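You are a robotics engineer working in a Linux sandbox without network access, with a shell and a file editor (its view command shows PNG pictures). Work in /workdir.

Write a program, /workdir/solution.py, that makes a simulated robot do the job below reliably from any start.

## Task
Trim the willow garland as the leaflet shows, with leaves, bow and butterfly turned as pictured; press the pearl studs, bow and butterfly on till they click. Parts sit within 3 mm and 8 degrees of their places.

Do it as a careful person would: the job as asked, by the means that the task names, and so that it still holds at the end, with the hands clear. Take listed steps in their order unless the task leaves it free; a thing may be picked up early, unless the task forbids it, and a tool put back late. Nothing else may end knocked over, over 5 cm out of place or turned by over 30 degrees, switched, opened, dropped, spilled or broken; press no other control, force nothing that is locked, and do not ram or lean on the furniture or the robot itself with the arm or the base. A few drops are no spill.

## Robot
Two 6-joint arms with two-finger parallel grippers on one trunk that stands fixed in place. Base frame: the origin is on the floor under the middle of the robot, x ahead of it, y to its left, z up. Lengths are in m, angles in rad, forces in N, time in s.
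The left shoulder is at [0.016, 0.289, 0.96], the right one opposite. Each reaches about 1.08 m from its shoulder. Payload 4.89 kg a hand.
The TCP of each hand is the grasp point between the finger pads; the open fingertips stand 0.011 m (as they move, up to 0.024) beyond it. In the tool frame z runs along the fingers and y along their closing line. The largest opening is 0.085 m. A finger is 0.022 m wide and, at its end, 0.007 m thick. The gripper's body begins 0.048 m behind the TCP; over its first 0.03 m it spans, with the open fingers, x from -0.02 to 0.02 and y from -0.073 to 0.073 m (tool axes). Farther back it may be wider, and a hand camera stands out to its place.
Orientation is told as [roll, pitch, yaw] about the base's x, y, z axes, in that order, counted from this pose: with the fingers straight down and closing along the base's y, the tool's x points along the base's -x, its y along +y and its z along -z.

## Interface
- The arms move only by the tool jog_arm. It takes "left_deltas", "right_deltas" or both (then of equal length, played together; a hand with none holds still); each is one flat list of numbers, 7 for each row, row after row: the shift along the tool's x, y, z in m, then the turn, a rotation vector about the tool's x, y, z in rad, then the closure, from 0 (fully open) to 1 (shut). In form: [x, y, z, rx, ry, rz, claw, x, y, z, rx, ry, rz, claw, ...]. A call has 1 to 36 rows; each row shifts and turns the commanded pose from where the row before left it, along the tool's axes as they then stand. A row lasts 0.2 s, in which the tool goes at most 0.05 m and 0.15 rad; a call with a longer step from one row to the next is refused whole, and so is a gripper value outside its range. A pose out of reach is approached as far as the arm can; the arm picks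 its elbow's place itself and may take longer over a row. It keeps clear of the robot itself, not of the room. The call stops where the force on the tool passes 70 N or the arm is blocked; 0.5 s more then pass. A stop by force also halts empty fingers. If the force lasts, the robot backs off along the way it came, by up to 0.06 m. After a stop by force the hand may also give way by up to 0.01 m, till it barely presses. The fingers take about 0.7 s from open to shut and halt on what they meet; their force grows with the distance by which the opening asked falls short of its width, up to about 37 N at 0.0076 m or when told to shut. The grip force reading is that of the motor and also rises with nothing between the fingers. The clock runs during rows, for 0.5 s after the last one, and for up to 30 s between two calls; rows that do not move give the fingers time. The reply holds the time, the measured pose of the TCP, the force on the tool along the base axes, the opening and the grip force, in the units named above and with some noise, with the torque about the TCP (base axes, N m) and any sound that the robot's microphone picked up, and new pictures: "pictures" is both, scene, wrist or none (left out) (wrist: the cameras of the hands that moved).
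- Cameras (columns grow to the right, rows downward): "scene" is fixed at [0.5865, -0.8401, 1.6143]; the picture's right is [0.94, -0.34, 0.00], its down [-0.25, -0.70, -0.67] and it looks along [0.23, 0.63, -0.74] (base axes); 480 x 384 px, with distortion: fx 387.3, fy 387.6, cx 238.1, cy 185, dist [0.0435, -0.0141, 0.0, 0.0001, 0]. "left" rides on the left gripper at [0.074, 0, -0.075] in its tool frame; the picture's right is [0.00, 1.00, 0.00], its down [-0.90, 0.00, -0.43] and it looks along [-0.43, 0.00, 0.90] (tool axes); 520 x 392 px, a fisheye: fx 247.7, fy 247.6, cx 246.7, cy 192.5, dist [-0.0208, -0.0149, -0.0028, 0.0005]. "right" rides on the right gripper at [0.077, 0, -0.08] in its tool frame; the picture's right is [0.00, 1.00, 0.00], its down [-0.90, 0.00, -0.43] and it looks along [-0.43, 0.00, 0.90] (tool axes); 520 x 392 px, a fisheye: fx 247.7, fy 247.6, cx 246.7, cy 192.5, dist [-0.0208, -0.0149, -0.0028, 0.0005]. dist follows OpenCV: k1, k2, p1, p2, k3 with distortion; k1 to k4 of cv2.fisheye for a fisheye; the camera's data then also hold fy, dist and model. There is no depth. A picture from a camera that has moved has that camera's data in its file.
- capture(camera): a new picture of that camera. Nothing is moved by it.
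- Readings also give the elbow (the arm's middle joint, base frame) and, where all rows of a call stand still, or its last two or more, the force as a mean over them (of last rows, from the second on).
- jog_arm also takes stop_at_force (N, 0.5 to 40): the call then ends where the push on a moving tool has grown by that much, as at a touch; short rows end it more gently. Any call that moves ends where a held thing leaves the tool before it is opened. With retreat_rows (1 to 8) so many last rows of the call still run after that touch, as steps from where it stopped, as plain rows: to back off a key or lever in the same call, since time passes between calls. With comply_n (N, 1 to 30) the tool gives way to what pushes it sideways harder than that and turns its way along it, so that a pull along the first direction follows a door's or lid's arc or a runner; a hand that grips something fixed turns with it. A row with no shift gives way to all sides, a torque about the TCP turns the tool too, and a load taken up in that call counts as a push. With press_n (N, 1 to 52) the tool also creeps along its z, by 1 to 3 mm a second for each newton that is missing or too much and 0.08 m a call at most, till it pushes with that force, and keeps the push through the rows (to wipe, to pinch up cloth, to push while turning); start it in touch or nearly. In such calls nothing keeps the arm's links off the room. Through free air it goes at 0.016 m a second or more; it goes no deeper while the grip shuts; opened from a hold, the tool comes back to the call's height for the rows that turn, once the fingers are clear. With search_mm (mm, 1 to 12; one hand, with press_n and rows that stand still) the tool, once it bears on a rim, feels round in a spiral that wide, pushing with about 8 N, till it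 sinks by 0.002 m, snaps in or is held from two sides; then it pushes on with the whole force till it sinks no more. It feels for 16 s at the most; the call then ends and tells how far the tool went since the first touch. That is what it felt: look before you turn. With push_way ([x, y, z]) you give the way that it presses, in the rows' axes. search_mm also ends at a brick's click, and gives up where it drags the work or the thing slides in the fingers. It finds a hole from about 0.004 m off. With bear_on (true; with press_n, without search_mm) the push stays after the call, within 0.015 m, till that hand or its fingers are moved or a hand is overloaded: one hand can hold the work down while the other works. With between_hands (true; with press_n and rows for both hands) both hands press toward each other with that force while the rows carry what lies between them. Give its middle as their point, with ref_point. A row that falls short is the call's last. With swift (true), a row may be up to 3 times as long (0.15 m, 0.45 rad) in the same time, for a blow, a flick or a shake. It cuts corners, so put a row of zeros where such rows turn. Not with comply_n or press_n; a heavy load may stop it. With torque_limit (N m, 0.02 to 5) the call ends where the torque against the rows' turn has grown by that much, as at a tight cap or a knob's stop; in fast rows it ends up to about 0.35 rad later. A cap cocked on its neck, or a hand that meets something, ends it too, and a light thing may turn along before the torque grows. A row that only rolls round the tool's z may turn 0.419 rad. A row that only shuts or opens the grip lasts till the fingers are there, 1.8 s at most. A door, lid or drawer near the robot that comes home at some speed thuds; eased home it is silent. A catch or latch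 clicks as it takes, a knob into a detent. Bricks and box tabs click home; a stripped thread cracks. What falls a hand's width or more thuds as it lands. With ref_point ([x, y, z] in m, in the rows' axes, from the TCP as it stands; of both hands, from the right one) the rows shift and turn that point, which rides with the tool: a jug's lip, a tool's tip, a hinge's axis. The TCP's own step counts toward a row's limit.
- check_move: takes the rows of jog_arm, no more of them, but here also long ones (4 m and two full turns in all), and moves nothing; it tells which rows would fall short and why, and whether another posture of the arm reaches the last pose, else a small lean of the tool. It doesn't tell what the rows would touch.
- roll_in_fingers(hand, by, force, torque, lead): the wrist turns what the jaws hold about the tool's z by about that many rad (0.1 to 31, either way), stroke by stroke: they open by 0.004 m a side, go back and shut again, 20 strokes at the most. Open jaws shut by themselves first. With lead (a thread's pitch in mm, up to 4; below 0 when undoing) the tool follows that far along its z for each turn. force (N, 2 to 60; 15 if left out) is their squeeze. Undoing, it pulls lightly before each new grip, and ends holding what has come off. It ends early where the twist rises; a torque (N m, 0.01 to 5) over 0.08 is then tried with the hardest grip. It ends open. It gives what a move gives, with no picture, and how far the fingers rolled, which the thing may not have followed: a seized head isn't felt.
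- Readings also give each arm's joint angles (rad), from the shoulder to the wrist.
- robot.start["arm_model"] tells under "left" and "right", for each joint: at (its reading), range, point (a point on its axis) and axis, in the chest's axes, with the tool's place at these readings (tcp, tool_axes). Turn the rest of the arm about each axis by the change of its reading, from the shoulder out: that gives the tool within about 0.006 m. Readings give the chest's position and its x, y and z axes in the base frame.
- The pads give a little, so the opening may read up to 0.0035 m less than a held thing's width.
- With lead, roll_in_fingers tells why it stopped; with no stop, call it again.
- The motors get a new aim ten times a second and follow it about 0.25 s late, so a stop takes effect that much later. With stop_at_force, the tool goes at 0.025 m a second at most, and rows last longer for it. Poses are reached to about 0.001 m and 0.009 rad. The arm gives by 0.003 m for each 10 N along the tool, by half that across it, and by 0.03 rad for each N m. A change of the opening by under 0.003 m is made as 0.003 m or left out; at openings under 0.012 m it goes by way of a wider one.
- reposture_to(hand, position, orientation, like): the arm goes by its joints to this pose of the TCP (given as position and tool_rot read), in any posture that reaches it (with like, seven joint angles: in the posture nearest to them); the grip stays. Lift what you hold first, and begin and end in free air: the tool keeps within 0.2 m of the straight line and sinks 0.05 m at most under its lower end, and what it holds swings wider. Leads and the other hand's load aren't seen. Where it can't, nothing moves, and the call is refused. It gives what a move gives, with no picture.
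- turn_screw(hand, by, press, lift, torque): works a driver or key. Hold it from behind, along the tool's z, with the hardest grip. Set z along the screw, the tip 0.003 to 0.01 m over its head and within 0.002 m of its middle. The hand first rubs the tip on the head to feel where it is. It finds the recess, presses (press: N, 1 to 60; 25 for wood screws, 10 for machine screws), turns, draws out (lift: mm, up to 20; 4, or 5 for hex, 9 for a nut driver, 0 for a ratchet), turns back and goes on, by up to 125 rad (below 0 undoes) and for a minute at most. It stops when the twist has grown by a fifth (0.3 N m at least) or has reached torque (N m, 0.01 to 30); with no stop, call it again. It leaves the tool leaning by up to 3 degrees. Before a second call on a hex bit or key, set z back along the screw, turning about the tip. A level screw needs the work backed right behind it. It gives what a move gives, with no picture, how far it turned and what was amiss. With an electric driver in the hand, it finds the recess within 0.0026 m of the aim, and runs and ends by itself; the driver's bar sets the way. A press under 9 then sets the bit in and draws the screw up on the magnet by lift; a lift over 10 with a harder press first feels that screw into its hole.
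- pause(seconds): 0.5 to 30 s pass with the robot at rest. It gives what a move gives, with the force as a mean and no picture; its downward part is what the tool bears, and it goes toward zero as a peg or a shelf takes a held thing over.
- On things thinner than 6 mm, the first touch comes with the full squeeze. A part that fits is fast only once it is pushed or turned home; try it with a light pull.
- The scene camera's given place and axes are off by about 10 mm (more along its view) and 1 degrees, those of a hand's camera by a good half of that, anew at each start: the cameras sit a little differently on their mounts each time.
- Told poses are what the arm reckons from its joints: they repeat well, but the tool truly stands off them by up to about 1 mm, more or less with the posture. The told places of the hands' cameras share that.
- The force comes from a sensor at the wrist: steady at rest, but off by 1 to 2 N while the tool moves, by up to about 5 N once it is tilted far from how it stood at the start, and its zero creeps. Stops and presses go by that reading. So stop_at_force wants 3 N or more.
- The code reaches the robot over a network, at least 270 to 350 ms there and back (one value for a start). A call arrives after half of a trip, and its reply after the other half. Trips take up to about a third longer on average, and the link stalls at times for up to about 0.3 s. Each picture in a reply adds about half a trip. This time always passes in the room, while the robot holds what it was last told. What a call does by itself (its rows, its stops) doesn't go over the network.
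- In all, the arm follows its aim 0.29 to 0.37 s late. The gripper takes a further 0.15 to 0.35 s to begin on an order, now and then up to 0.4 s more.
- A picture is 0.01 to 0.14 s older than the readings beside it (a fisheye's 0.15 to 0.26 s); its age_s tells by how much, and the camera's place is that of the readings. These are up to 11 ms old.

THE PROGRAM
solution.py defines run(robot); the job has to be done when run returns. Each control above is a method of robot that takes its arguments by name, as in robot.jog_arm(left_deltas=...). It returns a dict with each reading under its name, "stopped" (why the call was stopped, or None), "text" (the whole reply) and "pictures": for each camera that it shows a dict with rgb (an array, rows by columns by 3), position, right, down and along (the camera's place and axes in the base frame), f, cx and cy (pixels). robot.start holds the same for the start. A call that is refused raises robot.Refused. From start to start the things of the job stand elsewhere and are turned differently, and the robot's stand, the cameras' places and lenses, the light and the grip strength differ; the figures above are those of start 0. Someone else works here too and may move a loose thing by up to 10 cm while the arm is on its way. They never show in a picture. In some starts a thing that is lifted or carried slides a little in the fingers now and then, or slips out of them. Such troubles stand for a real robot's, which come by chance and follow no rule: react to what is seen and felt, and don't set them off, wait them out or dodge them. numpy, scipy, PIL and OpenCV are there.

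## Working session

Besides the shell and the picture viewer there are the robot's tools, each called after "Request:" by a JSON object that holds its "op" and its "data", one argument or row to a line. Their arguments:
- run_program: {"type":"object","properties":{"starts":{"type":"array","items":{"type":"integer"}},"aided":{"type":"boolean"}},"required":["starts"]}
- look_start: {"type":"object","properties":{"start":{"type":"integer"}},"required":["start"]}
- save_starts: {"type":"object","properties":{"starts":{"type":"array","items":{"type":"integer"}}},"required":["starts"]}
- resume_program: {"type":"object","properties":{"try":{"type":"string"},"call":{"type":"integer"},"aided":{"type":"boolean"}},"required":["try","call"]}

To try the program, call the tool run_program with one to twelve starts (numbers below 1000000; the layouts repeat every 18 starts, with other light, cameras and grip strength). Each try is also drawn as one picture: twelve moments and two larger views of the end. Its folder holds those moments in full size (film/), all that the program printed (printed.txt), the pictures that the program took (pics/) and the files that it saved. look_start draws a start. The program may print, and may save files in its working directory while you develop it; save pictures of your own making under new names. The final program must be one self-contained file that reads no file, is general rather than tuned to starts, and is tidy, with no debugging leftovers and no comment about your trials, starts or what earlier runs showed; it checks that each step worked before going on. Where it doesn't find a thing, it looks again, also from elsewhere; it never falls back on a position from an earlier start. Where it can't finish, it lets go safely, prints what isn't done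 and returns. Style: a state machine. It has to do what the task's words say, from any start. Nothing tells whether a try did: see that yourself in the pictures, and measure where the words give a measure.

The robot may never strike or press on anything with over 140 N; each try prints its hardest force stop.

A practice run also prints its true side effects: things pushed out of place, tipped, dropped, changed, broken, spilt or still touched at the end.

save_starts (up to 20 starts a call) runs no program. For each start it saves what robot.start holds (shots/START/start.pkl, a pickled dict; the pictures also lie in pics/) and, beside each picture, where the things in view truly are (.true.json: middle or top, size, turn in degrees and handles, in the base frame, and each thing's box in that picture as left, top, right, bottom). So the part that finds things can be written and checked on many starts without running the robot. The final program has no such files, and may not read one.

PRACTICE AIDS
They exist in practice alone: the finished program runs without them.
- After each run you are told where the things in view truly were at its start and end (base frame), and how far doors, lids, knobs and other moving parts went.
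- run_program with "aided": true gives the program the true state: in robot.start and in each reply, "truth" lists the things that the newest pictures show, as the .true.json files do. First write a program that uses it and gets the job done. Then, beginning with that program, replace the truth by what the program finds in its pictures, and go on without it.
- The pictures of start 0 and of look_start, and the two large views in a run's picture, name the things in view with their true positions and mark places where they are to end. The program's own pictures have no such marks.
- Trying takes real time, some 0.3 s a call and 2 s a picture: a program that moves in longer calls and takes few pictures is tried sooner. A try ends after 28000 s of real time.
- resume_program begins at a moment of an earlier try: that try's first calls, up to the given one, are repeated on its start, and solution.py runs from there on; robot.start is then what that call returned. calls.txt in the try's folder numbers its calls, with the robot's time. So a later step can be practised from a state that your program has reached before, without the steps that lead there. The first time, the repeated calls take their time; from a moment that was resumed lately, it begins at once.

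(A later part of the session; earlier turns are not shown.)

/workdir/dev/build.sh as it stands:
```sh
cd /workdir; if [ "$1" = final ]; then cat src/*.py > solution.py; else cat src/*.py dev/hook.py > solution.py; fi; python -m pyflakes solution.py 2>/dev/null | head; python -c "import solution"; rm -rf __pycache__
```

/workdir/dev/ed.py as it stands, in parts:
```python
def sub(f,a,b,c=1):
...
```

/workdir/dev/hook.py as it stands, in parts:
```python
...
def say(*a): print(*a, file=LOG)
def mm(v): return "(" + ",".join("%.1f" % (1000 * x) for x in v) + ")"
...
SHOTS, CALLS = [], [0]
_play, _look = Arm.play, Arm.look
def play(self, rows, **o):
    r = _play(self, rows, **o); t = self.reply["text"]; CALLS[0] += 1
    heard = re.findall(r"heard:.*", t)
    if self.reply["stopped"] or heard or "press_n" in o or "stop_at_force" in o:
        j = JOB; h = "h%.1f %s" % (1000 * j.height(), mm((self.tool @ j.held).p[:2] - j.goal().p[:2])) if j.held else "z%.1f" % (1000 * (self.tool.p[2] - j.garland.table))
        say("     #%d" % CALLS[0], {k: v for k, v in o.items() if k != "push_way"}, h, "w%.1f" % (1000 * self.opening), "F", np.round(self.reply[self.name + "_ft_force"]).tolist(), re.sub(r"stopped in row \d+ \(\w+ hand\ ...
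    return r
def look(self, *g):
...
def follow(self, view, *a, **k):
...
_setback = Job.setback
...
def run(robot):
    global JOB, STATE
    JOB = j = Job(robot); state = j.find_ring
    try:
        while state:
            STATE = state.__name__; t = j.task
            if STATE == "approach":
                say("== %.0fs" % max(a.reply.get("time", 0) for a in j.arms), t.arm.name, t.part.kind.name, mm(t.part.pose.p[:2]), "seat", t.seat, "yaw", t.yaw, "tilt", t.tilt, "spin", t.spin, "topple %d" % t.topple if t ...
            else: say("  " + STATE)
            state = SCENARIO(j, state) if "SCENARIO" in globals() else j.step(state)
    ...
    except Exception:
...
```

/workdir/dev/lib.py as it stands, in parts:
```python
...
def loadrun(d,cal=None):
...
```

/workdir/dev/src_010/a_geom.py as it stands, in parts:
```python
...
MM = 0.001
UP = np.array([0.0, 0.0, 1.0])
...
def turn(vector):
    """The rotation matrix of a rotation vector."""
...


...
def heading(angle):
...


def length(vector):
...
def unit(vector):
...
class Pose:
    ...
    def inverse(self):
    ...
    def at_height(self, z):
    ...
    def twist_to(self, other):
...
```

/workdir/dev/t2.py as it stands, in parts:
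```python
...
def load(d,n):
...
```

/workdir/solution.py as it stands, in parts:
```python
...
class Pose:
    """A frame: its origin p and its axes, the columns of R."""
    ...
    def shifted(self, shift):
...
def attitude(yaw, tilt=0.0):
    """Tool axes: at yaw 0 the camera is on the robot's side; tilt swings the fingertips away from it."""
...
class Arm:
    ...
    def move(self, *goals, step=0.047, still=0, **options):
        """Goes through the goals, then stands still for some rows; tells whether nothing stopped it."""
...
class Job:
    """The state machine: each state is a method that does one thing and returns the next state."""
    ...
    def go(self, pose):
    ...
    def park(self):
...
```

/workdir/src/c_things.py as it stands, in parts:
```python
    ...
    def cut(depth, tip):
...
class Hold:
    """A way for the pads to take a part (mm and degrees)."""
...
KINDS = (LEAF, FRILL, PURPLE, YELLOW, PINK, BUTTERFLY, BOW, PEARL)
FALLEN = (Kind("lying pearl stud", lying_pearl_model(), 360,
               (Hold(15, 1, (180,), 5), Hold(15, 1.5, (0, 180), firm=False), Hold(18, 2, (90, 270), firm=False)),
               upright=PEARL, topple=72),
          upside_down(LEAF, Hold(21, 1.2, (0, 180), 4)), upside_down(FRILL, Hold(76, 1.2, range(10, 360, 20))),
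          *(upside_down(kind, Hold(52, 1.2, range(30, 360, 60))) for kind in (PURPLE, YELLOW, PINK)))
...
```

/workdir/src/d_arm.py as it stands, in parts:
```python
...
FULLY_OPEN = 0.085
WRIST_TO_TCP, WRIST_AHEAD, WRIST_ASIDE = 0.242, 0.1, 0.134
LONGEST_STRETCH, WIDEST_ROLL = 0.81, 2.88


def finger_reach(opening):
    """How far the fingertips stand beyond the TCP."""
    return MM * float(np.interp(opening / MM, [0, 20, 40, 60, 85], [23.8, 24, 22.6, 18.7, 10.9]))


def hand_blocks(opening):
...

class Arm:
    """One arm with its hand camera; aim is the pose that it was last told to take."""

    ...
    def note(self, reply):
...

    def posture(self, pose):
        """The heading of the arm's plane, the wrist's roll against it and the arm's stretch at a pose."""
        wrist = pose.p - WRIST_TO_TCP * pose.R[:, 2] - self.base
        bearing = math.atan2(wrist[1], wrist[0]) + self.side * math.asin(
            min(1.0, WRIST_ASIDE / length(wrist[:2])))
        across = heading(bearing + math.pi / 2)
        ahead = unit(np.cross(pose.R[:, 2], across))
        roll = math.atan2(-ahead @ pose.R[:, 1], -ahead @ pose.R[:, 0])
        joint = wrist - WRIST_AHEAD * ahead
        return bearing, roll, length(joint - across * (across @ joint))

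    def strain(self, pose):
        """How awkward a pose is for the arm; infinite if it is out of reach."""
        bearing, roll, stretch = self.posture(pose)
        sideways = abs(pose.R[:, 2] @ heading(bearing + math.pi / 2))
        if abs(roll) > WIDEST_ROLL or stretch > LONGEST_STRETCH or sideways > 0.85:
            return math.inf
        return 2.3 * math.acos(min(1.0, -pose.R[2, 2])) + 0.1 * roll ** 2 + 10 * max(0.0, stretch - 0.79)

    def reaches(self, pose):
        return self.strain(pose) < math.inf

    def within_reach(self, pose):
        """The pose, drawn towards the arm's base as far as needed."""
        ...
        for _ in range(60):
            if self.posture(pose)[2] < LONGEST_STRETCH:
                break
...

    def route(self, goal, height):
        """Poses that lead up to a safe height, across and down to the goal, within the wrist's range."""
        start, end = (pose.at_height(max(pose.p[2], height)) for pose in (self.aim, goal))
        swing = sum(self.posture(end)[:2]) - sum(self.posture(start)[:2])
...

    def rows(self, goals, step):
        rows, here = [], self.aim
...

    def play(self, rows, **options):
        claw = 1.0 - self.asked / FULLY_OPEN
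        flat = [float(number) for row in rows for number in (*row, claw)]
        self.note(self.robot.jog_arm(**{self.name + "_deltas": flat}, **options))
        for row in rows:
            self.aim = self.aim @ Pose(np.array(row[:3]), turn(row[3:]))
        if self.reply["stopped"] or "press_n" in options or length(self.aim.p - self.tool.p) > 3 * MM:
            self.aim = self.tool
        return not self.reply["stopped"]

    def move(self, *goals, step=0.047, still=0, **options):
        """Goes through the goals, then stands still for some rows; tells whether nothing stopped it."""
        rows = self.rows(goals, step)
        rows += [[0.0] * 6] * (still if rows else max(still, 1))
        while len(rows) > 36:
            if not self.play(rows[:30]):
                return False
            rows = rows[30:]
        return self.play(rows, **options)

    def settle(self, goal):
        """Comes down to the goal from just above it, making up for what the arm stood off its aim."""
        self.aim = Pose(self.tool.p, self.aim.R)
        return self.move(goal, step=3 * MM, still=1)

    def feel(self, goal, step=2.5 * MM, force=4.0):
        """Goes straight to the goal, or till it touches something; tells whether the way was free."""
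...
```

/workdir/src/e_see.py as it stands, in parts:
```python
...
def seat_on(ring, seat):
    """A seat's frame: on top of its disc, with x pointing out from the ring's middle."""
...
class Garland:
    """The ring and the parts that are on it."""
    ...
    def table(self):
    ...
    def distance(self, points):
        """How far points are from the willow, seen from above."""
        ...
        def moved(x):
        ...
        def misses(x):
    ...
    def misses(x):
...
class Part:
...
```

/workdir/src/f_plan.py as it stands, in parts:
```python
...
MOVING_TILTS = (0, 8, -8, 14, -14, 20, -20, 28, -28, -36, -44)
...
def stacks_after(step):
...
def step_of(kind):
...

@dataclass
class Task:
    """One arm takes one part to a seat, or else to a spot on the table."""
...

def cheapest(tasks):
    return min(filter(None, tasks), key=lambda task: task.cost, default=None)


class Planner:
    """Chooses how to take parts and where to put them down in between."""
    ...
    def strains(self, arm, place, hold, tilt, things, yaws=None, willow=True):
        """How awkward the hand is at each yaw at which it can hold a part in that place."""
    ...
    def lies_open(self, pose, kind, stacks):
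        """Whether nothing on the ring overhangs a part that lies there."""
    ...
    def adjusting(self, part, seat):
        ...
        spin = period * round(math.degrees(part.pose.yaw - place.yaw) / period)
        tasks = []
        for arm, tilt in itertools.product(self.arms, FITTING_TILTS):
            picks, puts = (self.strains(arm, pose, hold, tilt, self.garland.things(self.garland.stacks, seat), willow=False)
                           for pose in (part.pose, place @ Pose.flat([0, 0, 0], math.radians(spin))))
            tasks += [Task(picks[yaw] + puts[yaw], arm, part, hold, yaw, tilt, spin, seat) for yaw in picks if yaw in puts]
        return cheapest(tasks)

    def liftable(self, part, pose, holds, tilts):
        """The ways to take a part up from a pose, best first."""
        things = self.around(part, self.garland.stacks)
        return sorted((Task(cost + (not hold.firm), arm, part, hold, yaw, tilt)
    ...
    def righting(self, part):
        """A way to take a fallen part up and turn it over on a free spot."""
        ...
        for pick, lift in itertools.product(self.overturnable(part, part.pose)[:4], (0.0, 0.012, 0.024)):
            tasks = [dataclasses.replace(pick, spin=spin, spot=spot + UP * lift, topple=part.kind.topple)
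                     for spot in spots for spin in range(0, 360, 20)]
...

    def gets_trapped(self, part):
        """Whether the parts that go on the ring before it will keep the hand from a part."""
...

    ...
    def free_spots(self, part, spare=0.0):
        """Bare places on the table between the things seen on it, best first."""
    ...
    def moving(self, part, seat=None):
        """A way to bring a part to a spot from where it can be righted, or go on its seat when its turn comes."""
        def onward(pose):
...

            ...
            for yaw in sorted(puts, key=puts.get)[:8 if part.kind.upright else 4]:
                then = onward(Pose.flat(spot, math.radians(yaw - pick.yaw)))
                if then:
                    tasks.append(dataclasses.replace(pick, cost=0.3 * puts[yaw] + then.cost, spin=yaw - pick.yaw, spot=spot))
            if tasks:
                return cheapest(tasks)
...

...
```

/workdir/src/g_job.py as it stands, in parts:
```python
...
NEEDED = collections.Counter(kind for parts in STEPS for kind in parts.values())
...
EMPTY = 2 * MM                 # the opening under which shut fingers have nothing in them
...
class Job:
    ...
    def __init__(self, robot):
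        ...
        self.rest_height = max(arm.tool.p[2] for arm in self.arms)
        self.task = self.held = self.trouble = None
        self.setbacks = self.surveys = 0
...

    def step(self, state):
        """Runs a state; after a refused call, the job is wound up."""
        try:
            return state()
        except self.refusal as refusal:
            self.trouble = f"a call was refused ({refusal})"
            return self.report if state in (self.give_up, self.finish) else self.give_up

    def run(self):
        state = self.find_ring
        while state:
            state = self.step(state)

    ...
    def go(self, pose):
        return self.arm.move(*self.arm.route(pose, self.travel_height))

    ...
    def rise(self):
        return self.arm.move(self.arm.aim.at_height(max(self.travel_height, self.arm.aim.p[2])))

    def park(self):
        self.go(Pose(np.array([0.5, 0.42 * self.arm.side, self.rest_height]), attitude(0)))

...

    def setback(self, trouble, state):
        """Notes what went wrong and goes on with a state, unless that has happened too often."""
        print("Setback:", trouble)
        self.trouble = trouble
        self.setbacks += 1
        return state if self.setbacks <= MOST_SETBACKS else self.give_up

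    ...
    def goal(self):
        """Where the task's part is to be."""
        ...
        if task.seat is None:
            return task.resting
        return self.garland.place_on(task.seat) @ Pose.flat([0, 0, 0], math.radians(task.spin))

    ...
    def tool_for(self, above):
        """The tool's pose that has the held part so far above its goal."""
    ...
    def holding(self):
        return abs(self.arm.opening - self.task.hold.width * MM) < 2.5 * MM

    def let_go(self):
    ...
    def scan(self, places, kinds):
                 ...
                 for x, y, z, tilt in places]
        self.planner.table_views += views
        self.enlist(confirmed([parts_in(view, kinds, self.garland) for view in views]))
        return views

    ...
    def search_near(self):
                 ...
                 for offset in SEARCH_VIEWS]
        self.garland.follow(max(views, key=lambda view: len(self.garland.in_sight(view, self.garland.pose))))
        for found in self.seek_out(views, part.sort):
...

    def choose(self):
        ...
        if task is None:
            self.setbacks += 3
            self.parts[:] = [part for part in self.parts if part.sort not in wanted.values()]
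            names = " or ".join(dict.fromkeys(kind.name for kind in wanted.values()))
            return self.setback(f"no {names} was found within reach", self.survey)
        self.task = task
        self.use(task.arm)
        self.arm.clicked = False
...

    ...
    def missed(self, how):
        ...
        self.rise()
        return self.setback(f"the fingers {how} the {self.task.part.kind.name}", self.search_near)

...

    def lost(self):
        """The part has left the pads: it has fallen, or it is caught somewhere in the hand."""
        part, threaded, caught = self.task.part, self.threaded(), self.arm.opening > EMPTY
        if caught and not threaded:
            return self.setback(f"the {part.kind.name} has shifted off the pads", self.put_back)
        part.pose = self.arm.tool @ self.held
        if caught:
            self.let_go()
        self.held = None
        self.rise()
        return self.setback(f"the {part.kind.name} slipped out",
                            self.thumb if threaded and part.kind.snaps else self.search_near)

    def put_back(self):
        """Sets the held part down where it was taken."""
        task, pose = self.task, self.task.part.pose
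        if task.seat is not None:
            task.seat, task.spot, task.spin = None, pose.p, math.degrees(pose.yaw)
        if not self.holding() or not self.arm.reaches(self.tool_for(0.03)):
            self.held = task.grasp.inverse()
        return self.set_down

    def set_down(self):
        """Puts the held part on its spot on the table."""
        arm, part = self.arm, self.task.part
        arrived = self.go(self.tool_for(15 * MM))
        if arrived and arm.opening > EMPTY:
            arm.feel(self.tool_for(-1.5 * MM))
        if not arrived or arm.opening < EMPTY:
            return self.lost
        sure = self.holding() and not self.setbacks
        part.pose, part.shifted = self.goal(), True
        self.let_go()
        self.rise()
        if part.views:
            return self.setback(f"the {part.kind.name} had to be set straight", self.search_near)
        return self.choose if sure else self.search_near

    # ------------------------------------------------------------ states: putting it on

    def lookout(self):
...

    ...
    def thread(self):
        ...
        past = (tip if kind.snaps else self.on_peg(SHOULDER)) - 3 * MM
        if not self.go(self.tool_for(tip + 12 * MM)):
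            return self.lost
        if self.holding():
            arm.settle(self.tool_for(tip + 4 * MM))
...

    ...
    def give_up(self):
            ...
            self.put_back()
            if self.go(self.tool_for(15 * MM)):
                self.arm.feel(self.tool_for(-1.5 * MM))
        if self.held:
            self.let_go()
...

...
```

View /workdir/v/b.png

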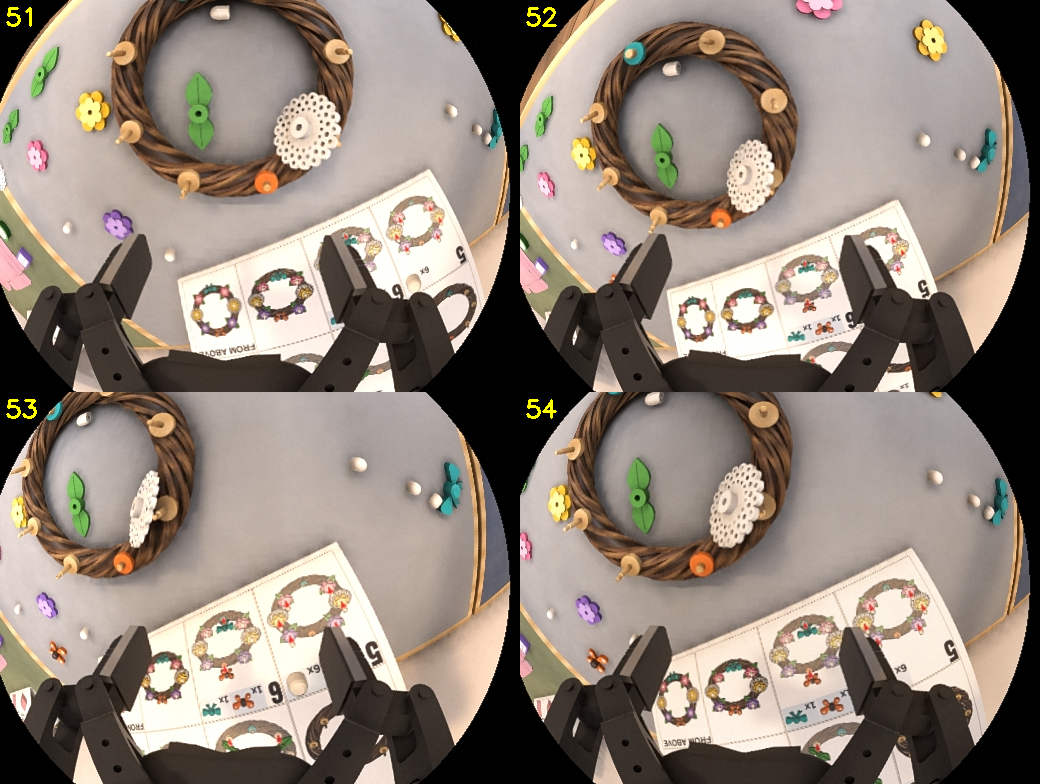

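View /workdir/v/a.png

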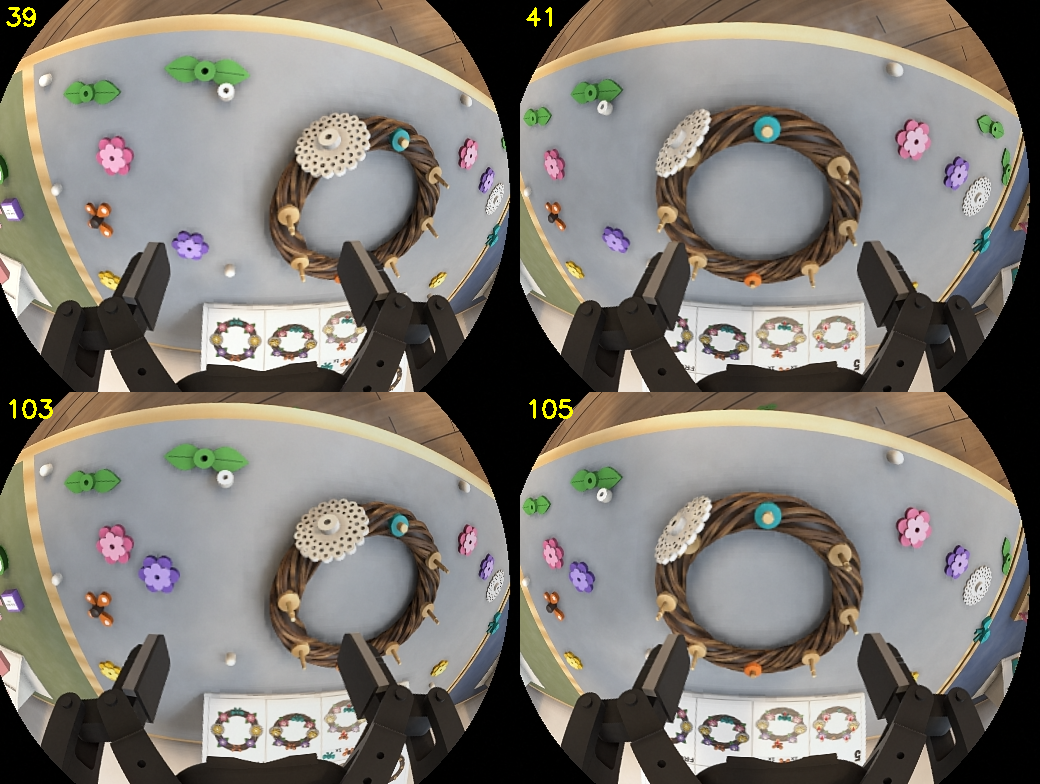

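```bash
cd /workdir; cat > dev/e8.py <<'E'

def run(robot):
    j = Job(robot)
    for a in j.arms:
        j.arm = a; j.park()
    a = j.arms[0]; j.arm = a
    def show(tag): print(tag, np.round(a.tool.p, 3), a.reply["stopped"], "|", [l for l in a.reply["text"].split("\n") if not re.match(r"(left|right|time|chest)[_ :]", l)])
    a.move(Pose(np.array([1.2, -0.42, 1.0]), attitude(0))); show("far")
    a.move(a.aim.shifted([-0.05, 0, 0])); show("back 5")
    j.park(); show("park")
    a.move(Pose(np.array([0.52, 0.36, 1.0]), attitude(0))); show("other")
    a.move(a.aim.shifted([0.0, -0.05, 0])); show("back 5")
    j.park(); show("park")
    j.go(Pose(np.array([0.76, 0.196, 0.9]), attitude(math.radians(156)))); show("upright")
    a.move(Pose(np.array([0.76, 0.196, 0.9]), attitude(math.radians(156), -1.06))); show("steep")
    a.move(Pose(np.array([0.76, 0.196, 0.9]), attitude(math.radians(156)))); show("upright")
E
cat src/*.py dev/e8.py > solution.py
```

```text
(no output)
```

Request:
{"op": "run_program", "data": {
  "starts": [0]
}}

```text
start 0: the program ran to its end; ended at 33 s after 11 calls; force stops 1, the hardest at 105 N; side effects: none; picture: runs/013_start0/film.png
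truly, at the start (base frame, m): willow ring middle [0.794, -0.095, 0.772], turned -77.0 degrees; leaf pair middle [0.618, 0.02, 0.745], turned 44.0 degrees; leaf pair middle [0.585, 0.12, 0.745], turned 104.0 degrees; leaf pair middle [0.712, -0.31, 0.745], turned -56.0 degrees; leaf pair middle [0.738, -0.478, 0.745], turned -58.0 degrees; lace frill middle [0.666, 0.257, 0.745], turned -70.0 degrees; lace frill middle [0.955, -0.534, 0.745], turned 158.0 degrees; pink wooden flower middle [0.694, 0.079, 0.745], turned -66.0 degrees; pink wooden flower middle [0.957, -0.293, 0.745], turned 172.0 degrees; yellow wooden flower middle [0.772, -0.139, 0.745], turned -70.0 degrees; yellow wooden flower middle [0.817, 0.12, 0.745], turned 4.0 degrees; purple wooden flower middle [0.847, -0.43, 0.745], turned -43.0 degrees; purple wooden flower middle [0.829, 0.296, 0.745], turned -104.0 degrees; pearl stud middle [0.858, 0.164, 0.749], turned 45.0 degrees; pearl stud middle [1.008, -0.257, 0.749], turned 34.0 degrees; pearl stud middle [0.785, -0.564, 0.749], turned -147.0 degrees
truly, at the end (base frame, m): willow ring middle [0.794, -0.095, 0.772], turned -77.0 degrees; leaf pair middle [0.618, 0.02, 0.745], turned 44.0 degrees; leaf pair middle [0.585, 0.12, 0.745], turned 104.0 degrees; leaf pair middle [0.712, -0.31, 0.745], turned -56.0 degrees; leaf pair middle [0.738, -0.478, 0.745], turned -58.0 degrees; lace frill middle [0.666, 0.257, 0.745], turned -70.0 degrees; lace frill middle [0.955, -0.534, 0.745], turned 158.0 degrees; pink wooden flower middle [0.694, 0.079, 0.745], turned -66.0 degrees; pink wooden flower middle [0.957, -0.293, 0.745], turned 172.0 degrees; yellow wooden flower middle [0.772, -0.139, 0.745], turned -70.0 degrees; yellow wooden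 flower middle [0.817, 0.12, 0.745], turned 4.0 degrees; purple wooden flower middle [0.847, -0.43, 0.745], turned -43.0 degrees; purple wooden flower middle [0.829, 0.296, 0.745], turned -104.0 degrees; pearl stud middle [0.858, 0.164, 0.749], turned 45.0 degrees; pearl stud middle [1.008, -0.257, 0.749], turned 34.0 degrees; pearl stud middle [0.785, -0.564, 0.749], turned -147.0 degrees
far [ 0.932 -0.42   1.014] None | []
back 5 [ 0.882 -0.42   1.014] None | []
park [ 0.5   -0.421  1.038] None | []
other [0.526 0.305 1.006] stopped in row 17 (left hand): the force on the tool passed its limit at 105 N (the readings are from after the stop) (hand on the other arm); the commanded pose is now the measured one | ['stops so far: 1, the hardest at 105 N', 'stopped in row 17 (left hand): the force on the tool passed its limit at 105 N (the readings are from after the stop) (hand on the other arm); the commanded pose is now the measured one']
back 5 [0.527 0.255 1.009] None | ['stops so far: 1, the hardest at 105 N']
park [ 0.499 -0.42   1.04 ] None | ['stops so far: 1, the hardest at 105 N']
upright [0.725 0.165 0.979] None | ['stops so far: 1, the hardest at 105 N']
steep [0.761 0.195 0.9  ] None | ['stops so far: 1, the hardest at 105 N']
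upright [0.759 0.195 0.899] None | ['stops so far: 1, the hardest at 105 N']
```

```bash
cd /workdir; cut -c1-600 runs/013_start0/printed.txt
```

```text
far [ 0.932 -0.42   1.014] None | []
back 5 [ 0.882 -0.42   1.014] None | []
park [ 0.5   -0.421  1.038] None | []
other [0.526 0.305 1.006] stopped in row 17 (left hand): the force on the tool passed its limit at 105 N (the readings are from after the stop) (hand on the other arm); the commanded pose is now the measured one | ['stops so far: 1, the hardest at 105 N', 'stopped in row 17 (left hand): the force on the tool passed its limit at 105 N (the readings are from after the stop) (hand on the other arm); the commanded pose is now the measured one']
back 5 [0.527 0.255 1.009] None | ['stops so far: 1, the hardest at 105 N']
park [ 0.499 -0.42   1.04 ] None | ['stops so far: 1, the hardest at 105 N']
upright [0.725 0.165 0.979] None | ['stops so far: 1, the hardest at 105 N']
steep [0.761 0.195 0.9  ] None | ['stops so far: 1, the hardest at 105 N']
upright [0.759 0.195 0.899] None | ['stops so far: 1, the hardest at 105 N']
```

View /workdir/runs/013_start0/film.png

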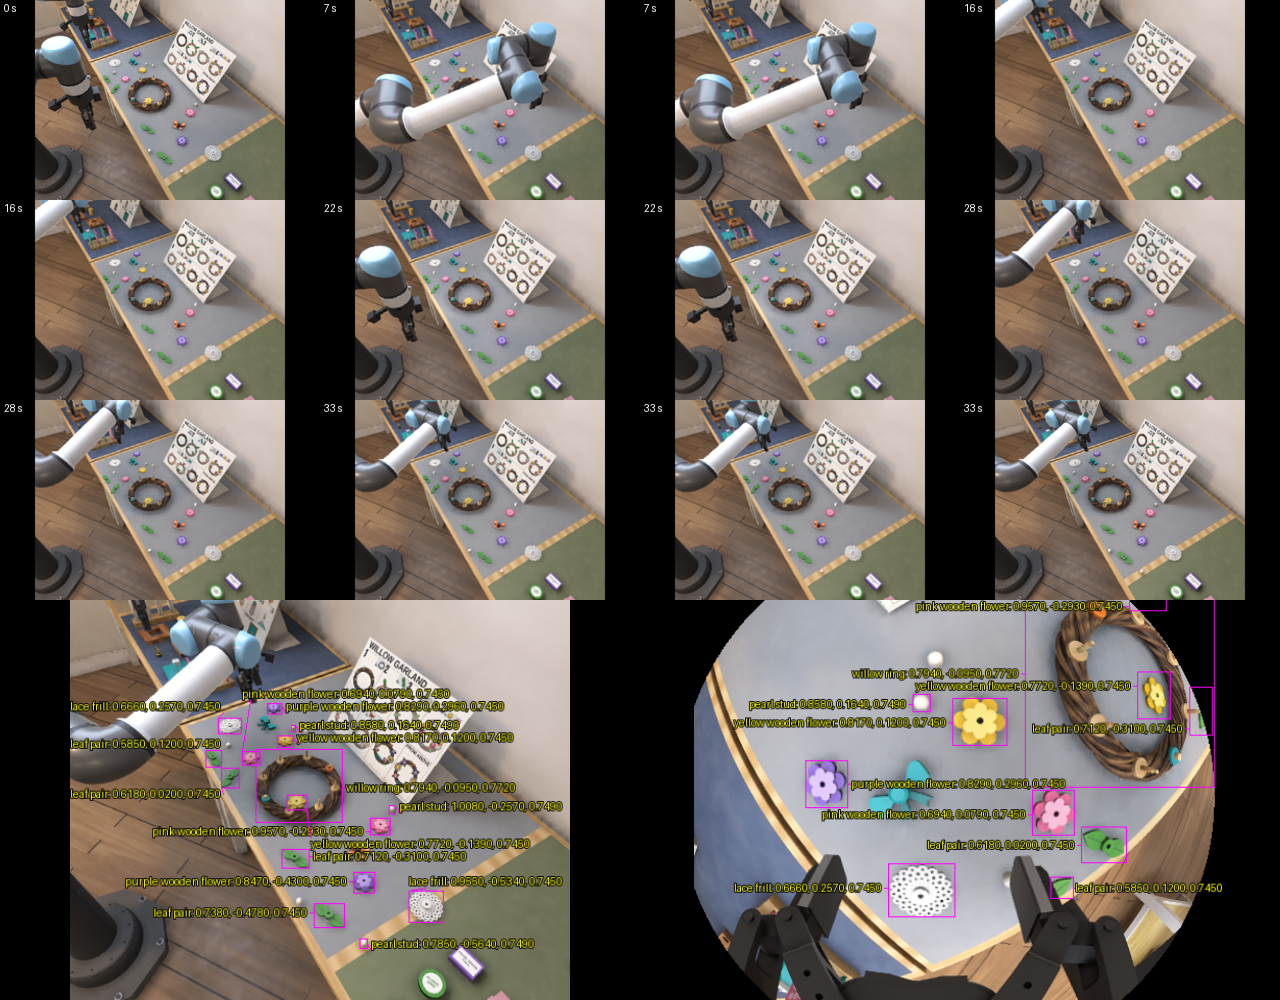

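```bash
cd /workdir; cp -r src dev/src_011; cat > dev/x.py <<'E'
exec(open('dev/ed.py').read())
D='src/d_arm.py'; G='src/g_job.py'; F='src/f_plan.py'; C='src/c_things.py'
sub(D,'''LONGEST_STRETCH, WIDEST_ROLL = 0.81, 2.88
''','''LONGEST_STRETCH, WIDEST_ROLL = 0.81, 2.88
PARKING = np.array([0.44, 0.46])       # of the left hand; the right one's is opposite
STEEP = 0.55                           # the hand's lean from which on it is only taken up over the goal


class Halted(Exception):
    """A move through free air was stopped, or fell short."""
''')
sub(D,'''class Arm:
''','''def slant(pose):
    """How far the fingers lean from straight down."""
    return math.acos(min(1.0, -pose.R[2, 2]))


def unslanted(pose):
    """The pose, or the fingers straight down in its place if it is steep."""
    return Pose(pose.p, attitude(math.atan2(-pose.R[0, 1], pose.R[1, 1]))) if slant(pose) > STEEP else pose


class Arm:
''')
cut(D,'    def posture(self','    def reaches(','''    def posture(self, pose):
        """At a pose: the heading of the arm's plane, the wrist's roll against it, and the forearm's end in it."""
        wrist = pose.p - WRIST_TO_TCP * pose.R[:, 2] - self.base
        bearing = math.atan2(wrist[1], wrist[0]) + self.side * math.asin(min(1.0, WRIST_ASIDE / length(wrist[:2])))
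        across = heading(bearing + math.pi / 2)
        ahead = unit(np.cross(pose.R[:, 2], across))
        roll = math.atan2(-ahead @ pose.R[:, 1], -ahead @ pose.R[:, 0])
        joint = wrist - WRIST_AHEAD * ahead
        return bearing, roll, joint - across * (across @ joint)

    def strain(self, pose):
        """How awkward a pose is; infinite if it is out of reach, near the parked arm or has the forearm low."""
        bearing, roll, joint = self.posture(pose)
        stretch, sideways = length(joint), abs(pose.R[:, 2] @ heading(bearing + math.pi / 2))
        room = min(length((pose.p - back * pose.R[:, 2])[:2] - PARKING * [1, -self.side]) for back in (0, WRIST_TO_TCP))
        if (abs(roll) > WIDEST_ROLL or stretch > LONGEST_STRETCH or sideways > 0.85
                or room < 0.3 or -self.side * bearing > 0.75 or (self.base + joint - pose.p)[2] < 0.1):
            return math.inf
        return 2.3 * slant(pose) + 0.1 * roll ** 2 + 10 * max(0.0, stretch - 0.79)

''')
sub(D,"if self.posture(pose)[2] < LONGEST_STRETCH","if length(self.posture(pose)[2]) < LONGEST_STRETCH")
cut(D,'        start, end = (pose.at_height(max(pose.p[2], height))','    def rows(','''        first, last = (pose.at_height(max(pose.p[2], height)) for pose in (self.aim, goal))
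        start, end = unslanted(first), unslanted(last)
        swing = sum(self.posture(end)[:2]) - sum(self.posture(start)[:2])
        rest = Pose(start.p, turn(UP * swing) @ start.R).twist_to(end)
        count = max(1, math.ceil(max(length(rest[:3]) / 0.045, (abs(swing) + length(rest[3:])) / 0.135)))
        across = [Pose(start.p, turn(UP * swing * share) @ start.R).moved(rest * share)
                  for share in np.arange(count + 1) / count]
        if length(first.twist_to(last) * [1, 1, 1, 0.1, 0.1, 0.1]) < 0.02:
            across = []
        return [self.within_reach(pose) for pose in (first, *across, last)] + [goal]

''')
cut(D,'    def play(self','    def settle(','''    def play(self, rows, **options):
        """Runs rows and tells whether nothing stopped them; only a pressing or feeling hand may be stopped."""
        claw = 1.0 - self.asked / FULLY_OPEN
        flat = [float(number) for row in rows for number in (*row, claw)]
        self.note(self.robot.jog_arm(**{self.name + "_deltas": flat}, **options))
        for row in rows:
            self.aim = self.aim @ Pose(np.array(row[:3]), turn(row[3:]))
        stopped, short = self.reply["stopped"], length(self.aim.p - self.tool.p)
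        pressing, feeling = "press_n" in options, "stop_at_force" in options or "torque_limit" in options
        if stopped or pressing or short > 3 * MM:
            self.aim = self.tool
        if not pressing and (not feeling if stopped else short > 15 * MM):
            raise Halted(stopped or "the pose is out of reach")
        return not stopped

    def move(self, *goals, step=0.047, still=0, **options):
        """Goes through the goals, then stands still for some rows; tells whether nothing stopped it."""
        rows = self.rows(goals, step)
        rows += [[0.0] * 6] * (still if rows else max(still, 1))
        while len(rows) > 36:
            self.play(rows[:30])
            rows = rows[30:]
        return self.play(rows, **options)

''')
# tasks carry the place itself
cut(F,'@dataclass\nclass Task','def cheapest','''def toppled(kind, spot, spin, yaw):
    """The pose of a fallen part that a hand at some yaw to it has tipped over on to its edge at a spot."""
    R = turn(UP * math.radians(spin)) @ turn(math.radians(kind.topple) * heading(math.radians(yaw + 90)))
    return Pose(spot - UP * min((layer.corners @ R[2]).min() for layer in kind.model.layers), R)


@dataclass
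class Task:
    """One arm takes one part to a seat, or else to a place on the table."""
    cost: float
    arm: Arm
    part: Part
    hold: Hold
    yaw: int                   # of the hand against the part
    tilt: int
    spin: int = 0              # of the part against its seat
    seat: int = None
    place: Pose = None

    @property
    def grasp(self):
        return grasp(self.hold, self.yaw, self.tilt)


''')
cut(F,'            tasks = [dataclasses.replace(pick, spin=spin, spot=spot','    def gets_trapped','''            tasks = []
            for spot, spin in itertools.product(spots, range(0, 360, 15)):
                place = toppled(part.kind, spot + UP * lift, spin, pick.yaw)
                for cost in self.strains(pick.arm, place, pick.hold, pick.tilt, things, [pick.yaw]).values():
                    tasks.append(dataclasses.replace(pick, cost=cost, place=place))
            if tasks:
                return cheapest(tasks)
        return None

''')
sub(F,'''                then = onward(Pose.flat(spot, math.radians(yaw - pick.yaw)))
                if then:
                    tasks.append(dataclasses.replace(pick, cost=0.3 * puts[yaw] + then.cost, spin=yaw - pick.yaw, spot=spot))
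''','''                place = Pose.flat(spot, math.radians(yaw - pick.yaw))
                then = onward(place)
                if then:
                    tasks.append(dataclasses.replace(pick, cost=0.3 * puts[yaw] + then.cost, place=place))
''')
sub(G,'            return task.resting\n','            return task.place\n')
cut(G,'    def step(self, state):','    def run(self)','''    def step(self, state):
        """Runs a state, and deals with a move that is halted or refused in it."""
        try:
            return state()
        except (Halted, self.refusal) as reason:
            if state in (self.give_up, self.finish):
                return self.report
            if self.held and (not self.holding() or self.threaded()):
                return self.lost
            return self.setback(f"the arm could not go on ({reason})", self.back_off, 4)

''')
sub(G,'''        return self.arm.move(*self.arm.route(pose, self.travel_height))''','''        self.arm.move(*self.arm.route(pose, self.travel_height))''')
sub(G,'''        return self.arm.move(self.arm.aim.at_height(max(''','''        self.arm.move(self.arm.aim.at_height(max(''')
sub(G,'np.array([0.5, 0.42 * self.arm.side, self.rest_height])','np.r_[PARKING * [1, self.arm.side], self.rest_height]')
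sub(G,'def setback(self, trouble, state):','def setback(self, trouble, state, weight=1):')
sub(G,'self.setbacks += 1\n','self.setbacks += weight\n')
sub(G,'            self.setbacks += 3\n','')
sub(G,'was found within reach", self.survey)','was found within reach", self.survey, 4)')
sub(G,'self.task = self.held = self.trouble = None','self.task = self.held = self.width = self.trouble = None')
sub(G,'abs(self.arm.opening - self.task.hold.width * MM) < 2.5 * MM','abs(self.arm.opening - self.width) < 2.5 * MM')
sub(G,'        self.task = task\n','        self.task, self.width = task, task.hold.width * MM\n')
cut(G,'    def lost(self):','    # ------------------------------------------------------------ states: putting it on','''    def lost(self):
        """The part has left the pads: it has fallen, or it is caught somewhere in the hand."""
        part, threaded, caught = self.task.part, self.threaded(), self.arm.opening > EMPTY
        if caught and not threaded:
            self.held, self.width = self.task.grasp.inverse(), self.arm.opening
            return self.setback(f"the {part.kind.name} has shifted off the pads", self.put_back)
        part.pose, self.held = self.arm.tool @ self.held, None
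        if caught:
            self.let_go()
        self.rise()
        return self.setback(f"the {part.kind.name} slipped out",
                            self.thumb if threaded and part.kind.snaps else self.search_near)

    def back_off(self):
        """Withdraws the arm from where it was halted."""
        if self.task:
            self.planner.misses.append(self.tool_for(0.0) if self.held else self.task.part.pose @ self.task.grasp)
        self.park()
        if len(self.seat_heights) < len(self.arms):
            return self.find_ring
        return self.put_back if self.held else self.choose

    def put_back(self):
        """Takes the held part back to where it was."""
        self.task.seat, self.task.place = None, self.task.part.pose
        if not self.arm.reaches(self.tool_for(0.03)):
            self.held = self.task.grasp.inverse()
        return self.set_down

    def set_down(self):
        """Puts the held part in its place on the table."""
        part = self.task.part
        self.go(self.tool_for(15 * MM))
        if self.holding():
            self.arm.feel(self.tool_for(-1.5 * MM))
        if not self.holding():
            return self.lost
        part.pose, part.shifted = self.goal(), True
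        self.let_go()
        self.rise()
        if part.views:
            return self.setback(f"the {part.kind.name} had to be set straight", self.search_near)
        return self.search_near if self.setbacks else self.choose

''')
sub(G,'''        if not self.go(self.tool_for(tip + 12 * MM)):
            return self.lost
''','''        self.go(self.tool_for(tip + 12 * MM))
''')
sub(G,'''            if self.go(self.tool_for(15 * MM)):
                self.arm.feel(self.tool_for(-1.5 * MM))
''','''            self.go(self.tool_for(15 * MM))
            self.arm.feel(self.tool_for(-1.5 * MM))
''')
sub(G,'''        self.garland.follow(max(views,''','''        self.planner.table_views += views
        self.garland.follow(max(views,''')
sub(G,'{self.task.part.kind.name}", self.search_near)','{self.task.part.kind.name}", self.search_near, 2)')
sub(C,'''               (Hold(15, 1, (180,), 5), Hold(15, 1.5, (0, 180), firm=False), Hold(18, 2, (90, 270), firm=False)),
''','''               (Hold(15, 1, (180,), 5), Hold(16.5, 1.5, range(0, 360, 15), firm=False)),
''')
H='dev/hook.py'
sub(H,'''    r = _play(self, rows, **o); t = self.reply["text"]; CALLS[0] += 1
''','''    CALLS[0] += 1
    try: r = _play(self, rows, **o)
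    except Halted as e:
        say("     #%d HALT" % CALLS[0], str(e)[:200], "z%.1f w%.1f" % (1000 * (self.tool.p[2] - 0.74), 1000 * self.opening), mm(self.tool.p[:2]), *re.findall(r"heard:.*", self.reply["text"])); raise
    t = self.reply["text"]
''')
sub(H,'''def setback(self, trouble, state):
    say("  !! " + trouble); return _setback(self, trouble, state)''','''def setback(self, trouble, *a):
    say("  !! " + trouble[:100]); return _setback(self, trouble, *a)''')
sub(H,'''"topple %d" % t.topple if t.topple else ""''','''"to %s yaw%.0f lean%.0f" % (mm(t.place.p[:2]), math.degrees(t.place.yaw), math.degrees(t.place.lean)) if t.place else ""''')
E
python dev/x.py; cat dev/t17.py dev/par.sh; grep -n "^def rows\|def rows" -A12 src/d_arm.py | head -5
```

```text
exec(open('/workdir/dev/lib.py').read())
cal={**pickle.load(open('dev/cal_1.pkl','rb')),**pickle.load(open('dev/cal_7.pkl','rb'))}
for n in map(int,sys.argv[1:]):
    V=[v for v in loadrun(f'runs/007_start{n}',cal) if v.tag=='survey']; t0=time.time()
    g=Garland(); g.pose=Pose(*cal[n,'right'][2:])
    f=f'dev/parts_{n}.pkl'
    if not os.path.exists(f):
        P=confirmed([parts_in(v,KINDS,g) for v in V]); pickle.dump([(KINDS.index(p.kind),p.pose.p,p.pose.R,p.likeness) for p in P],open(f,'wb'))
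    P=[Part(KINDS[k],Pose(p,R),l) for k,p,R,l in pickle.load(open(f,'rb'))]
    need=collections.Counter(k for s in STEPS for k in s.values())
    print(n,'found',[sum(p.kind is k for p in P) for k in KINDS],'%.0fs'%(time.time()-t0)); t0=time.time()
    P=[p for k in KINDS for p in [q for q in P if q.kind is k][:need[k]]]
    class R: start=pickle.load(open(f'/workdir/shots/{n}/start.pkl','rb'))
    arms=[Arm(R,h) for h in ('right','left')]; pl=Planner(arms,g,P); pl.table_views=V
    pl.table_points=[p.pose.p for p in P]+[seat_on(g.pose,s).p for s in range(8)]; busy=arms[1]; o=[]
    for it in range(40):
        step=next((i for i in range(5) if any(len(g.stacks[s])<len(stacks_after(i)[s]) for s in range(8))),None)
        if step is None: break
        wanted={s:k for s,k in STEPS[step].items() if g.stacks[s]!=stacks_after(step)[s]}
        t=pl.next_task(step,wanted,busy)
        if t is None: o.append('STUCK %s'%{s:k.name for s,k in wanted.items()}); break
        busy=t.arm
        if t.seat is None:
            o.append('[%s %s t%d %.2f,%.2f>%.2f,%.2f]'%(t.arm.name[0],t.part.kind.name[:4],t.tilt,*t.part.pose.p[:2],*t.spot[:2])); t.part.shifted=True; t.part.pose=Pose.flat(t.spot,math.radians(t.spin))
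        else:
            o.append('%s%d%s'%(t.arm.name[0],t.seat,'t%d'%t.tilt if t.tilt else '')+('(%.1f)'%t.cost if t.cost>1.5 else '')); P.remove(t.part); g.stacks[t.seat]+=(t.part.kind,)
    print('  ',*o,'%.0fs'%(time.time()-t0))
export OMP_NUM_THREADS=1; (python $1 1 2 3 4 5 6 > /tmp/a.txt 2>&1 &  python $1 7 8 9 12 13 15 > /tmp/b.txt 2>&1; wait); cat /tmp/a.txt /tmp/b.txt
132:    def rows(self, goals, step):
133-        rows, here = [], self.aim
134-        for goal in goals:
135-            twist = here.twist_to(goal)
136-            count = math.ceil(max(length(twist[:3]) / step, length(twist[3:]) / 0.14) - 1e-6)
```

```bash
cd /workdir; sed -i 's/\*t.spot\[:2\]/*t.place.p[:2]/; s/t.part.pose=Pose.flat(t.spot,math.radians(t.spin))/t.part.pose=t.place/' dev/t17.py; cat > dev/t26.py <<'E'
exec(open('/workdir/dev/lib.py').read())
import random
cal={**pickle.load(open('dev/cal_1.pkl','rb')),**pickle.load(open('dev/cal_7.pkl','rb'))}
KI=int(os.environ.get('KI',0)); FK=FALLEN[KI]; NT=int(os.environ.get('NT',8))
for n in map(int,sys.argv[1:]):
    V=[v for v in loadrun(f'runs/007_start{n}',cal) if v.tag=='survey']; t0=time.time(); RN=random.Random(n)
    g=Garland(); g.pose=Pose(*cal[n,'right'][2:]); st=step_of(FK.upright); g.stacks=stacks_after(st-1)
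    P0=[Part(KINDS[k],Pose(p,R),l) for k,p,R,l in pickle.load(open(f'dev/parts_{n}.pkl','rb'))]
    P0=[p for k in KINDS for p in [q for q in P0 if q.kind is k][:NEEDED[k]]]
    class R: start=pickle.load(open(f'/workdir/shots/{n}/start.pkl','rb'))
    arms=[Arm(R,h) for h in ('right','left')]; o=[]
    for it in range(NT):
        P=[p for p in P0 if step_of(p.kind)>=st]; q=RN.choice([p for p in P if p.kind is FK.upright]); P.remove(q)
        pl=Planner(arms,g,P); pl.table_views=V; pl.table_points=[p.pose.p for p in P0]+[seat_on(g.pose,s).p for s in range(8)]
        while True:
            c=q.pose.p+RN.uniform(0,0.04)*heading(RN.uniform(0,7)) if it%2==0 else g.pose.p+RN.uniform(0,0.17)*heading(RN.uniform(0,7))
            c[2]=g.table; r=FK.model.radius*0.8
            if g.distance(c)>r-0.003 and all(length(c-p.pose.p)>r+0.8*p.kind.model.radius for p in P): break
        part=Part(FK,Pose.flat(c,RN.uniform(0,7)),views=[1]); P.append(part); res=''
        for k in range(3):
            t=pl.righting(part)
            if t: res+='R%s%d(%.1f)'%(t.arm.name[0],t.tilt,t.cost); break
            t=pl.moving(part)
            if not t: res+='FAIL(%.2f,%.2f d%.0f open%d lift%d spots%d)'%(*part.pose.p[:2],1000*g.distance(part.pose.p),pl.lies_open(part.pose,FK,g.stacks),len(pl.liftable(part,part.pose,FK.holds,MOVING_TILTS)),len(list(pl.free_spots(part,0.02)))); break
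            res+='m'; part.pose=t.place
        o.append(res)
    print(n,*o,'%.0fs'%(time.time()-t0))
E
sh dev/par.sh dev/t26.py
```

```text
1 mRl14(2.3) mRr14(2.8) Rr14(2.3) mRr14(2.8) mRl14(2.4) Rl14(2.3) Rl14(2.3) mRr14(2.8) 2s
2 Rl14(2.3) FAIL(0.80,0.08 d22 open0 lift0 spots51) Rl14(2.3) FAIL(0.96,-0.09 d14 open1 lift0 spots56) Rl14(2.3) mRl14(2.3) Rr14(2.3) mRr14(2.4) 3s
3 Rr14(2.4) Rl14(2.3) Rr14(2.4) mRl14(2.3) mRr14(2.4) mRr14(2.4) Rl14(2.3) FAIL(0.86,-0.08 d20 open0 lift0 spots53) 3s
4 Rr14(2.3) mRr14(2.3) Rl14(2.3) FAIL(0.76,0.04 d18 open0 lift0 spots44) Rr14(2.3) Rr14(2.4) Rl14(2.3) mRr14(2.3) 3s
5 Rl14(2.3) FAIL(0.89,-0.22 d20 open1 lift0 spots88) Rl14(2.3) FAIL(0.84,-0.07 d22 open0 lift0 spots88) Rl14(2.3) mRr14(2.3) Rl14(2.3) mRr14(2.3) 3s
6 Rr14(2.4) Rl14(3.4) Rl14(2.3) mRl14(2.3) Rl14(2.3) mRl14(2.3) Rl14(2.3) FAIL(0.91,0.07 d13 open0 lift0 spots36) 3s
7 mRr14(2.4) mRl14(2.4) Rl14(2.3) Rl14(2.4) Rl14(2.3) Rl14(2.4) mRl14(2.4) FAIL(0.66,-0.04 d9 open1 lift0 spots70) 2s
8 Rl14(2.4) mRr14(2.4) Rl14(2.4) FAIL(0.92,0.06 d18 open1 lift0 spots108) Rl14(2.3) mRr14(2.4) mRr14(2.4) mRr14(2.4) 3s
9 mRr14(2.3) Rr14(2.3) Rl14(2.4) FAIL(0.81,-0.09 d22 open0 lift0 spots77) mRl14(2.4) FAIL(0.83,-0.08 d22 open0 lift0 spots83) Rl14(2.4) FAIL(0.92,-0.01 d9 open1 lift0 spots77) 3s
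12 Rr14(2.4) Rl14(2.3) Rr14(2.4) FAIL(0.75,-0.05 d24 open0 lift0 spots71) mRr14(2.4) Rr14(2.3) Rr14(2.3) Rl14(2.3) 2s
13 mRr14(2.3) mRr14(2.3) Rl14(2.3) Rl14(2.3) mRr14(2.3) FAIL(0.86,-0.15 d18 open1 lift0 spots40) mRr14(2.3) mRr14(2.3) 3s
15 Rl14(3.4) Rr14(2.4) mRr14(2.4) mRr14(2.4) Rl14(3.4) FAIL(0.75,-0.04 d9 open1 lift0 spots89) Rl14(2.3) mRr14(2.4) 3s
```

```bash
cd /workdir; sh dev/par.sh dev/t17.py
```

```text
1 found [4, 2, 2, 2, 2, 1, 1, 6] 0s
   l3 l1 r5 r7 r6 l2 l2 l1 l3 r6 r5 r7 r6 r5 [r pear t20 1.01,-0.17>0.87,-0.23] r7 l2 l3 l1 l4 [r butt t20 1.04,-0.31>0.90,-0.29] r0t14 1s
2 found [4, 2, 2, 2, 2, 1, 1, 6] 0s
   [l leaf t0 0.64,0.26>0.83,-0.06] l3 r1t14 [r leaf t20 1.05,-0.46>0.89,-0.29] r7t8 r5 r6 l2 l1t8 l2 l3 r7t8 r6 r5t8 r6 r5 [r pear t-36 1.08,-0.30>0.90,-0.31] r7t8 l3 l1t8 l2 l4 r0t14 1s
3 found [4, 2, 2, 2, 2, 1, 1, 6] 0s
   l3 l1 r7 r5 r6 l2 l2 l1 l3 r7t8 r5 [r yell t20 1.02,-0.30>0.92,-0.40] r6 r6 r7t8 r5 l3 l2 l1 l4 r0t8 4s
4 found [4, 2, 2, 2, 2, 1, 1, 6] 0s
   l3 r1 r5 r7 r6 l2 l2 r1 [r purp t20 1.04,-0.41>0.79,-0.38] r7 r5 r6 l3 l2 l1 l3 r7t14 r6 r5 r0 l4 2s
5 found [4, 2, 2, 2, 2, 1, 1, 6] 0s
   [l leaf t0 0.64,0.28>0.72,0.20] r1 r7 r5 l3 l2 r6t8 r5 r7 r6 l2 r1 l3 l2 l1t8 l3 r7t14 r5 r6 [r butt t20 1.05,-0.33>0.91,-0.41] r0 l4 1s
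6 found [4, 2, 2, 2, 2, 1, 1, 6] 0s
   [l yell t0 0.80,0.15>0.74,0.20] l1 l3 r5 r7 r6t14 l2 l3 l2 l1 r6 r5 r7t8 r5 r6 r7t8 r3 l1 l2 l4 r0t8 3s
7 found [4, 2, 2, 2, 2, 1, 1, 7] 0s
   [r purp t0 0.81,-0.17>0.79,-0.23] r7 r5 l1 l3 l2 r6 r5 r6t8 r7 r3 l2 l1 l2 l1 r3 r7t14 r6 r5 r0t8 l4 2s
8 found [4, 2, 2, 2, 2, 1, 1, 6] 0s
   l1 l3 r5 r7 r6 l2 l2 l1 l3 r7 [r yell t28 1.07,-0.37>0.88,-0.27] r5 r6 r5 r6 r7t8 r3 l1 l2 l4 r0t8 3s
9 found [4, 2, 2, 2, 2, 1, 1, 6] 0s
   l1 l3 r5 r7 r6 l2 l1 l2 r3 [r pink t14 1.02,-0.34>0.95,-0.35] r5 r6 [r purp t14 1.00,-0.22>0.91,-0.35] r7 r5 r6 r7t8 l1 l3 l2 l4 r0t8 1s
12 found [4, 2, 2, 2, 2, 1, 1, 6] 0s
   r3 [r leaf t28 1.08,-0.48>0.81,-0.32] r5 r7 r1 r6 l2 l3 l2t8 r1 [r purp t14 1.02,-0.39>0.81,-0.32] r6 r5 r7 r6 r5 r3 r7t8 l2 l1 l4 r0t8 3s
13 found [4, 2, 2, 2, 2, 1, 1, 9] 0s
   [r yell t0 0.87,-0.16>0.79,-0.23] r7 r5 l1 l3 l2 r6t14 r5 r7 r6 l3 l2 l1 l1 l2 r3 r7t14 r6 r5 [r butt t0 0.95,-0.34>0.88,-0.35] r0t8 l4 4s
15 found [4, 2, 2, 2, 2, 1, 1, 6] 0s
   [r yell t0 0.88,-0.20>0.85,-0.28] r5 r7t8 l3 [l leaf t0 0.63,0.26>0.83,-0.06] r1t14 r6 l2 l1t8 l2 l3 r7t8 [r pink t14 1.02,-0.38>0.91,-0.37] r5 r6 [r pear t28 1.08,-0.29>0.90,-0.31] r7t8 r6 r5 l1t8 l3 l2 l4 [r butt t14 1.00,-0.50>0.91,-0.45] r0t14 5s
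```

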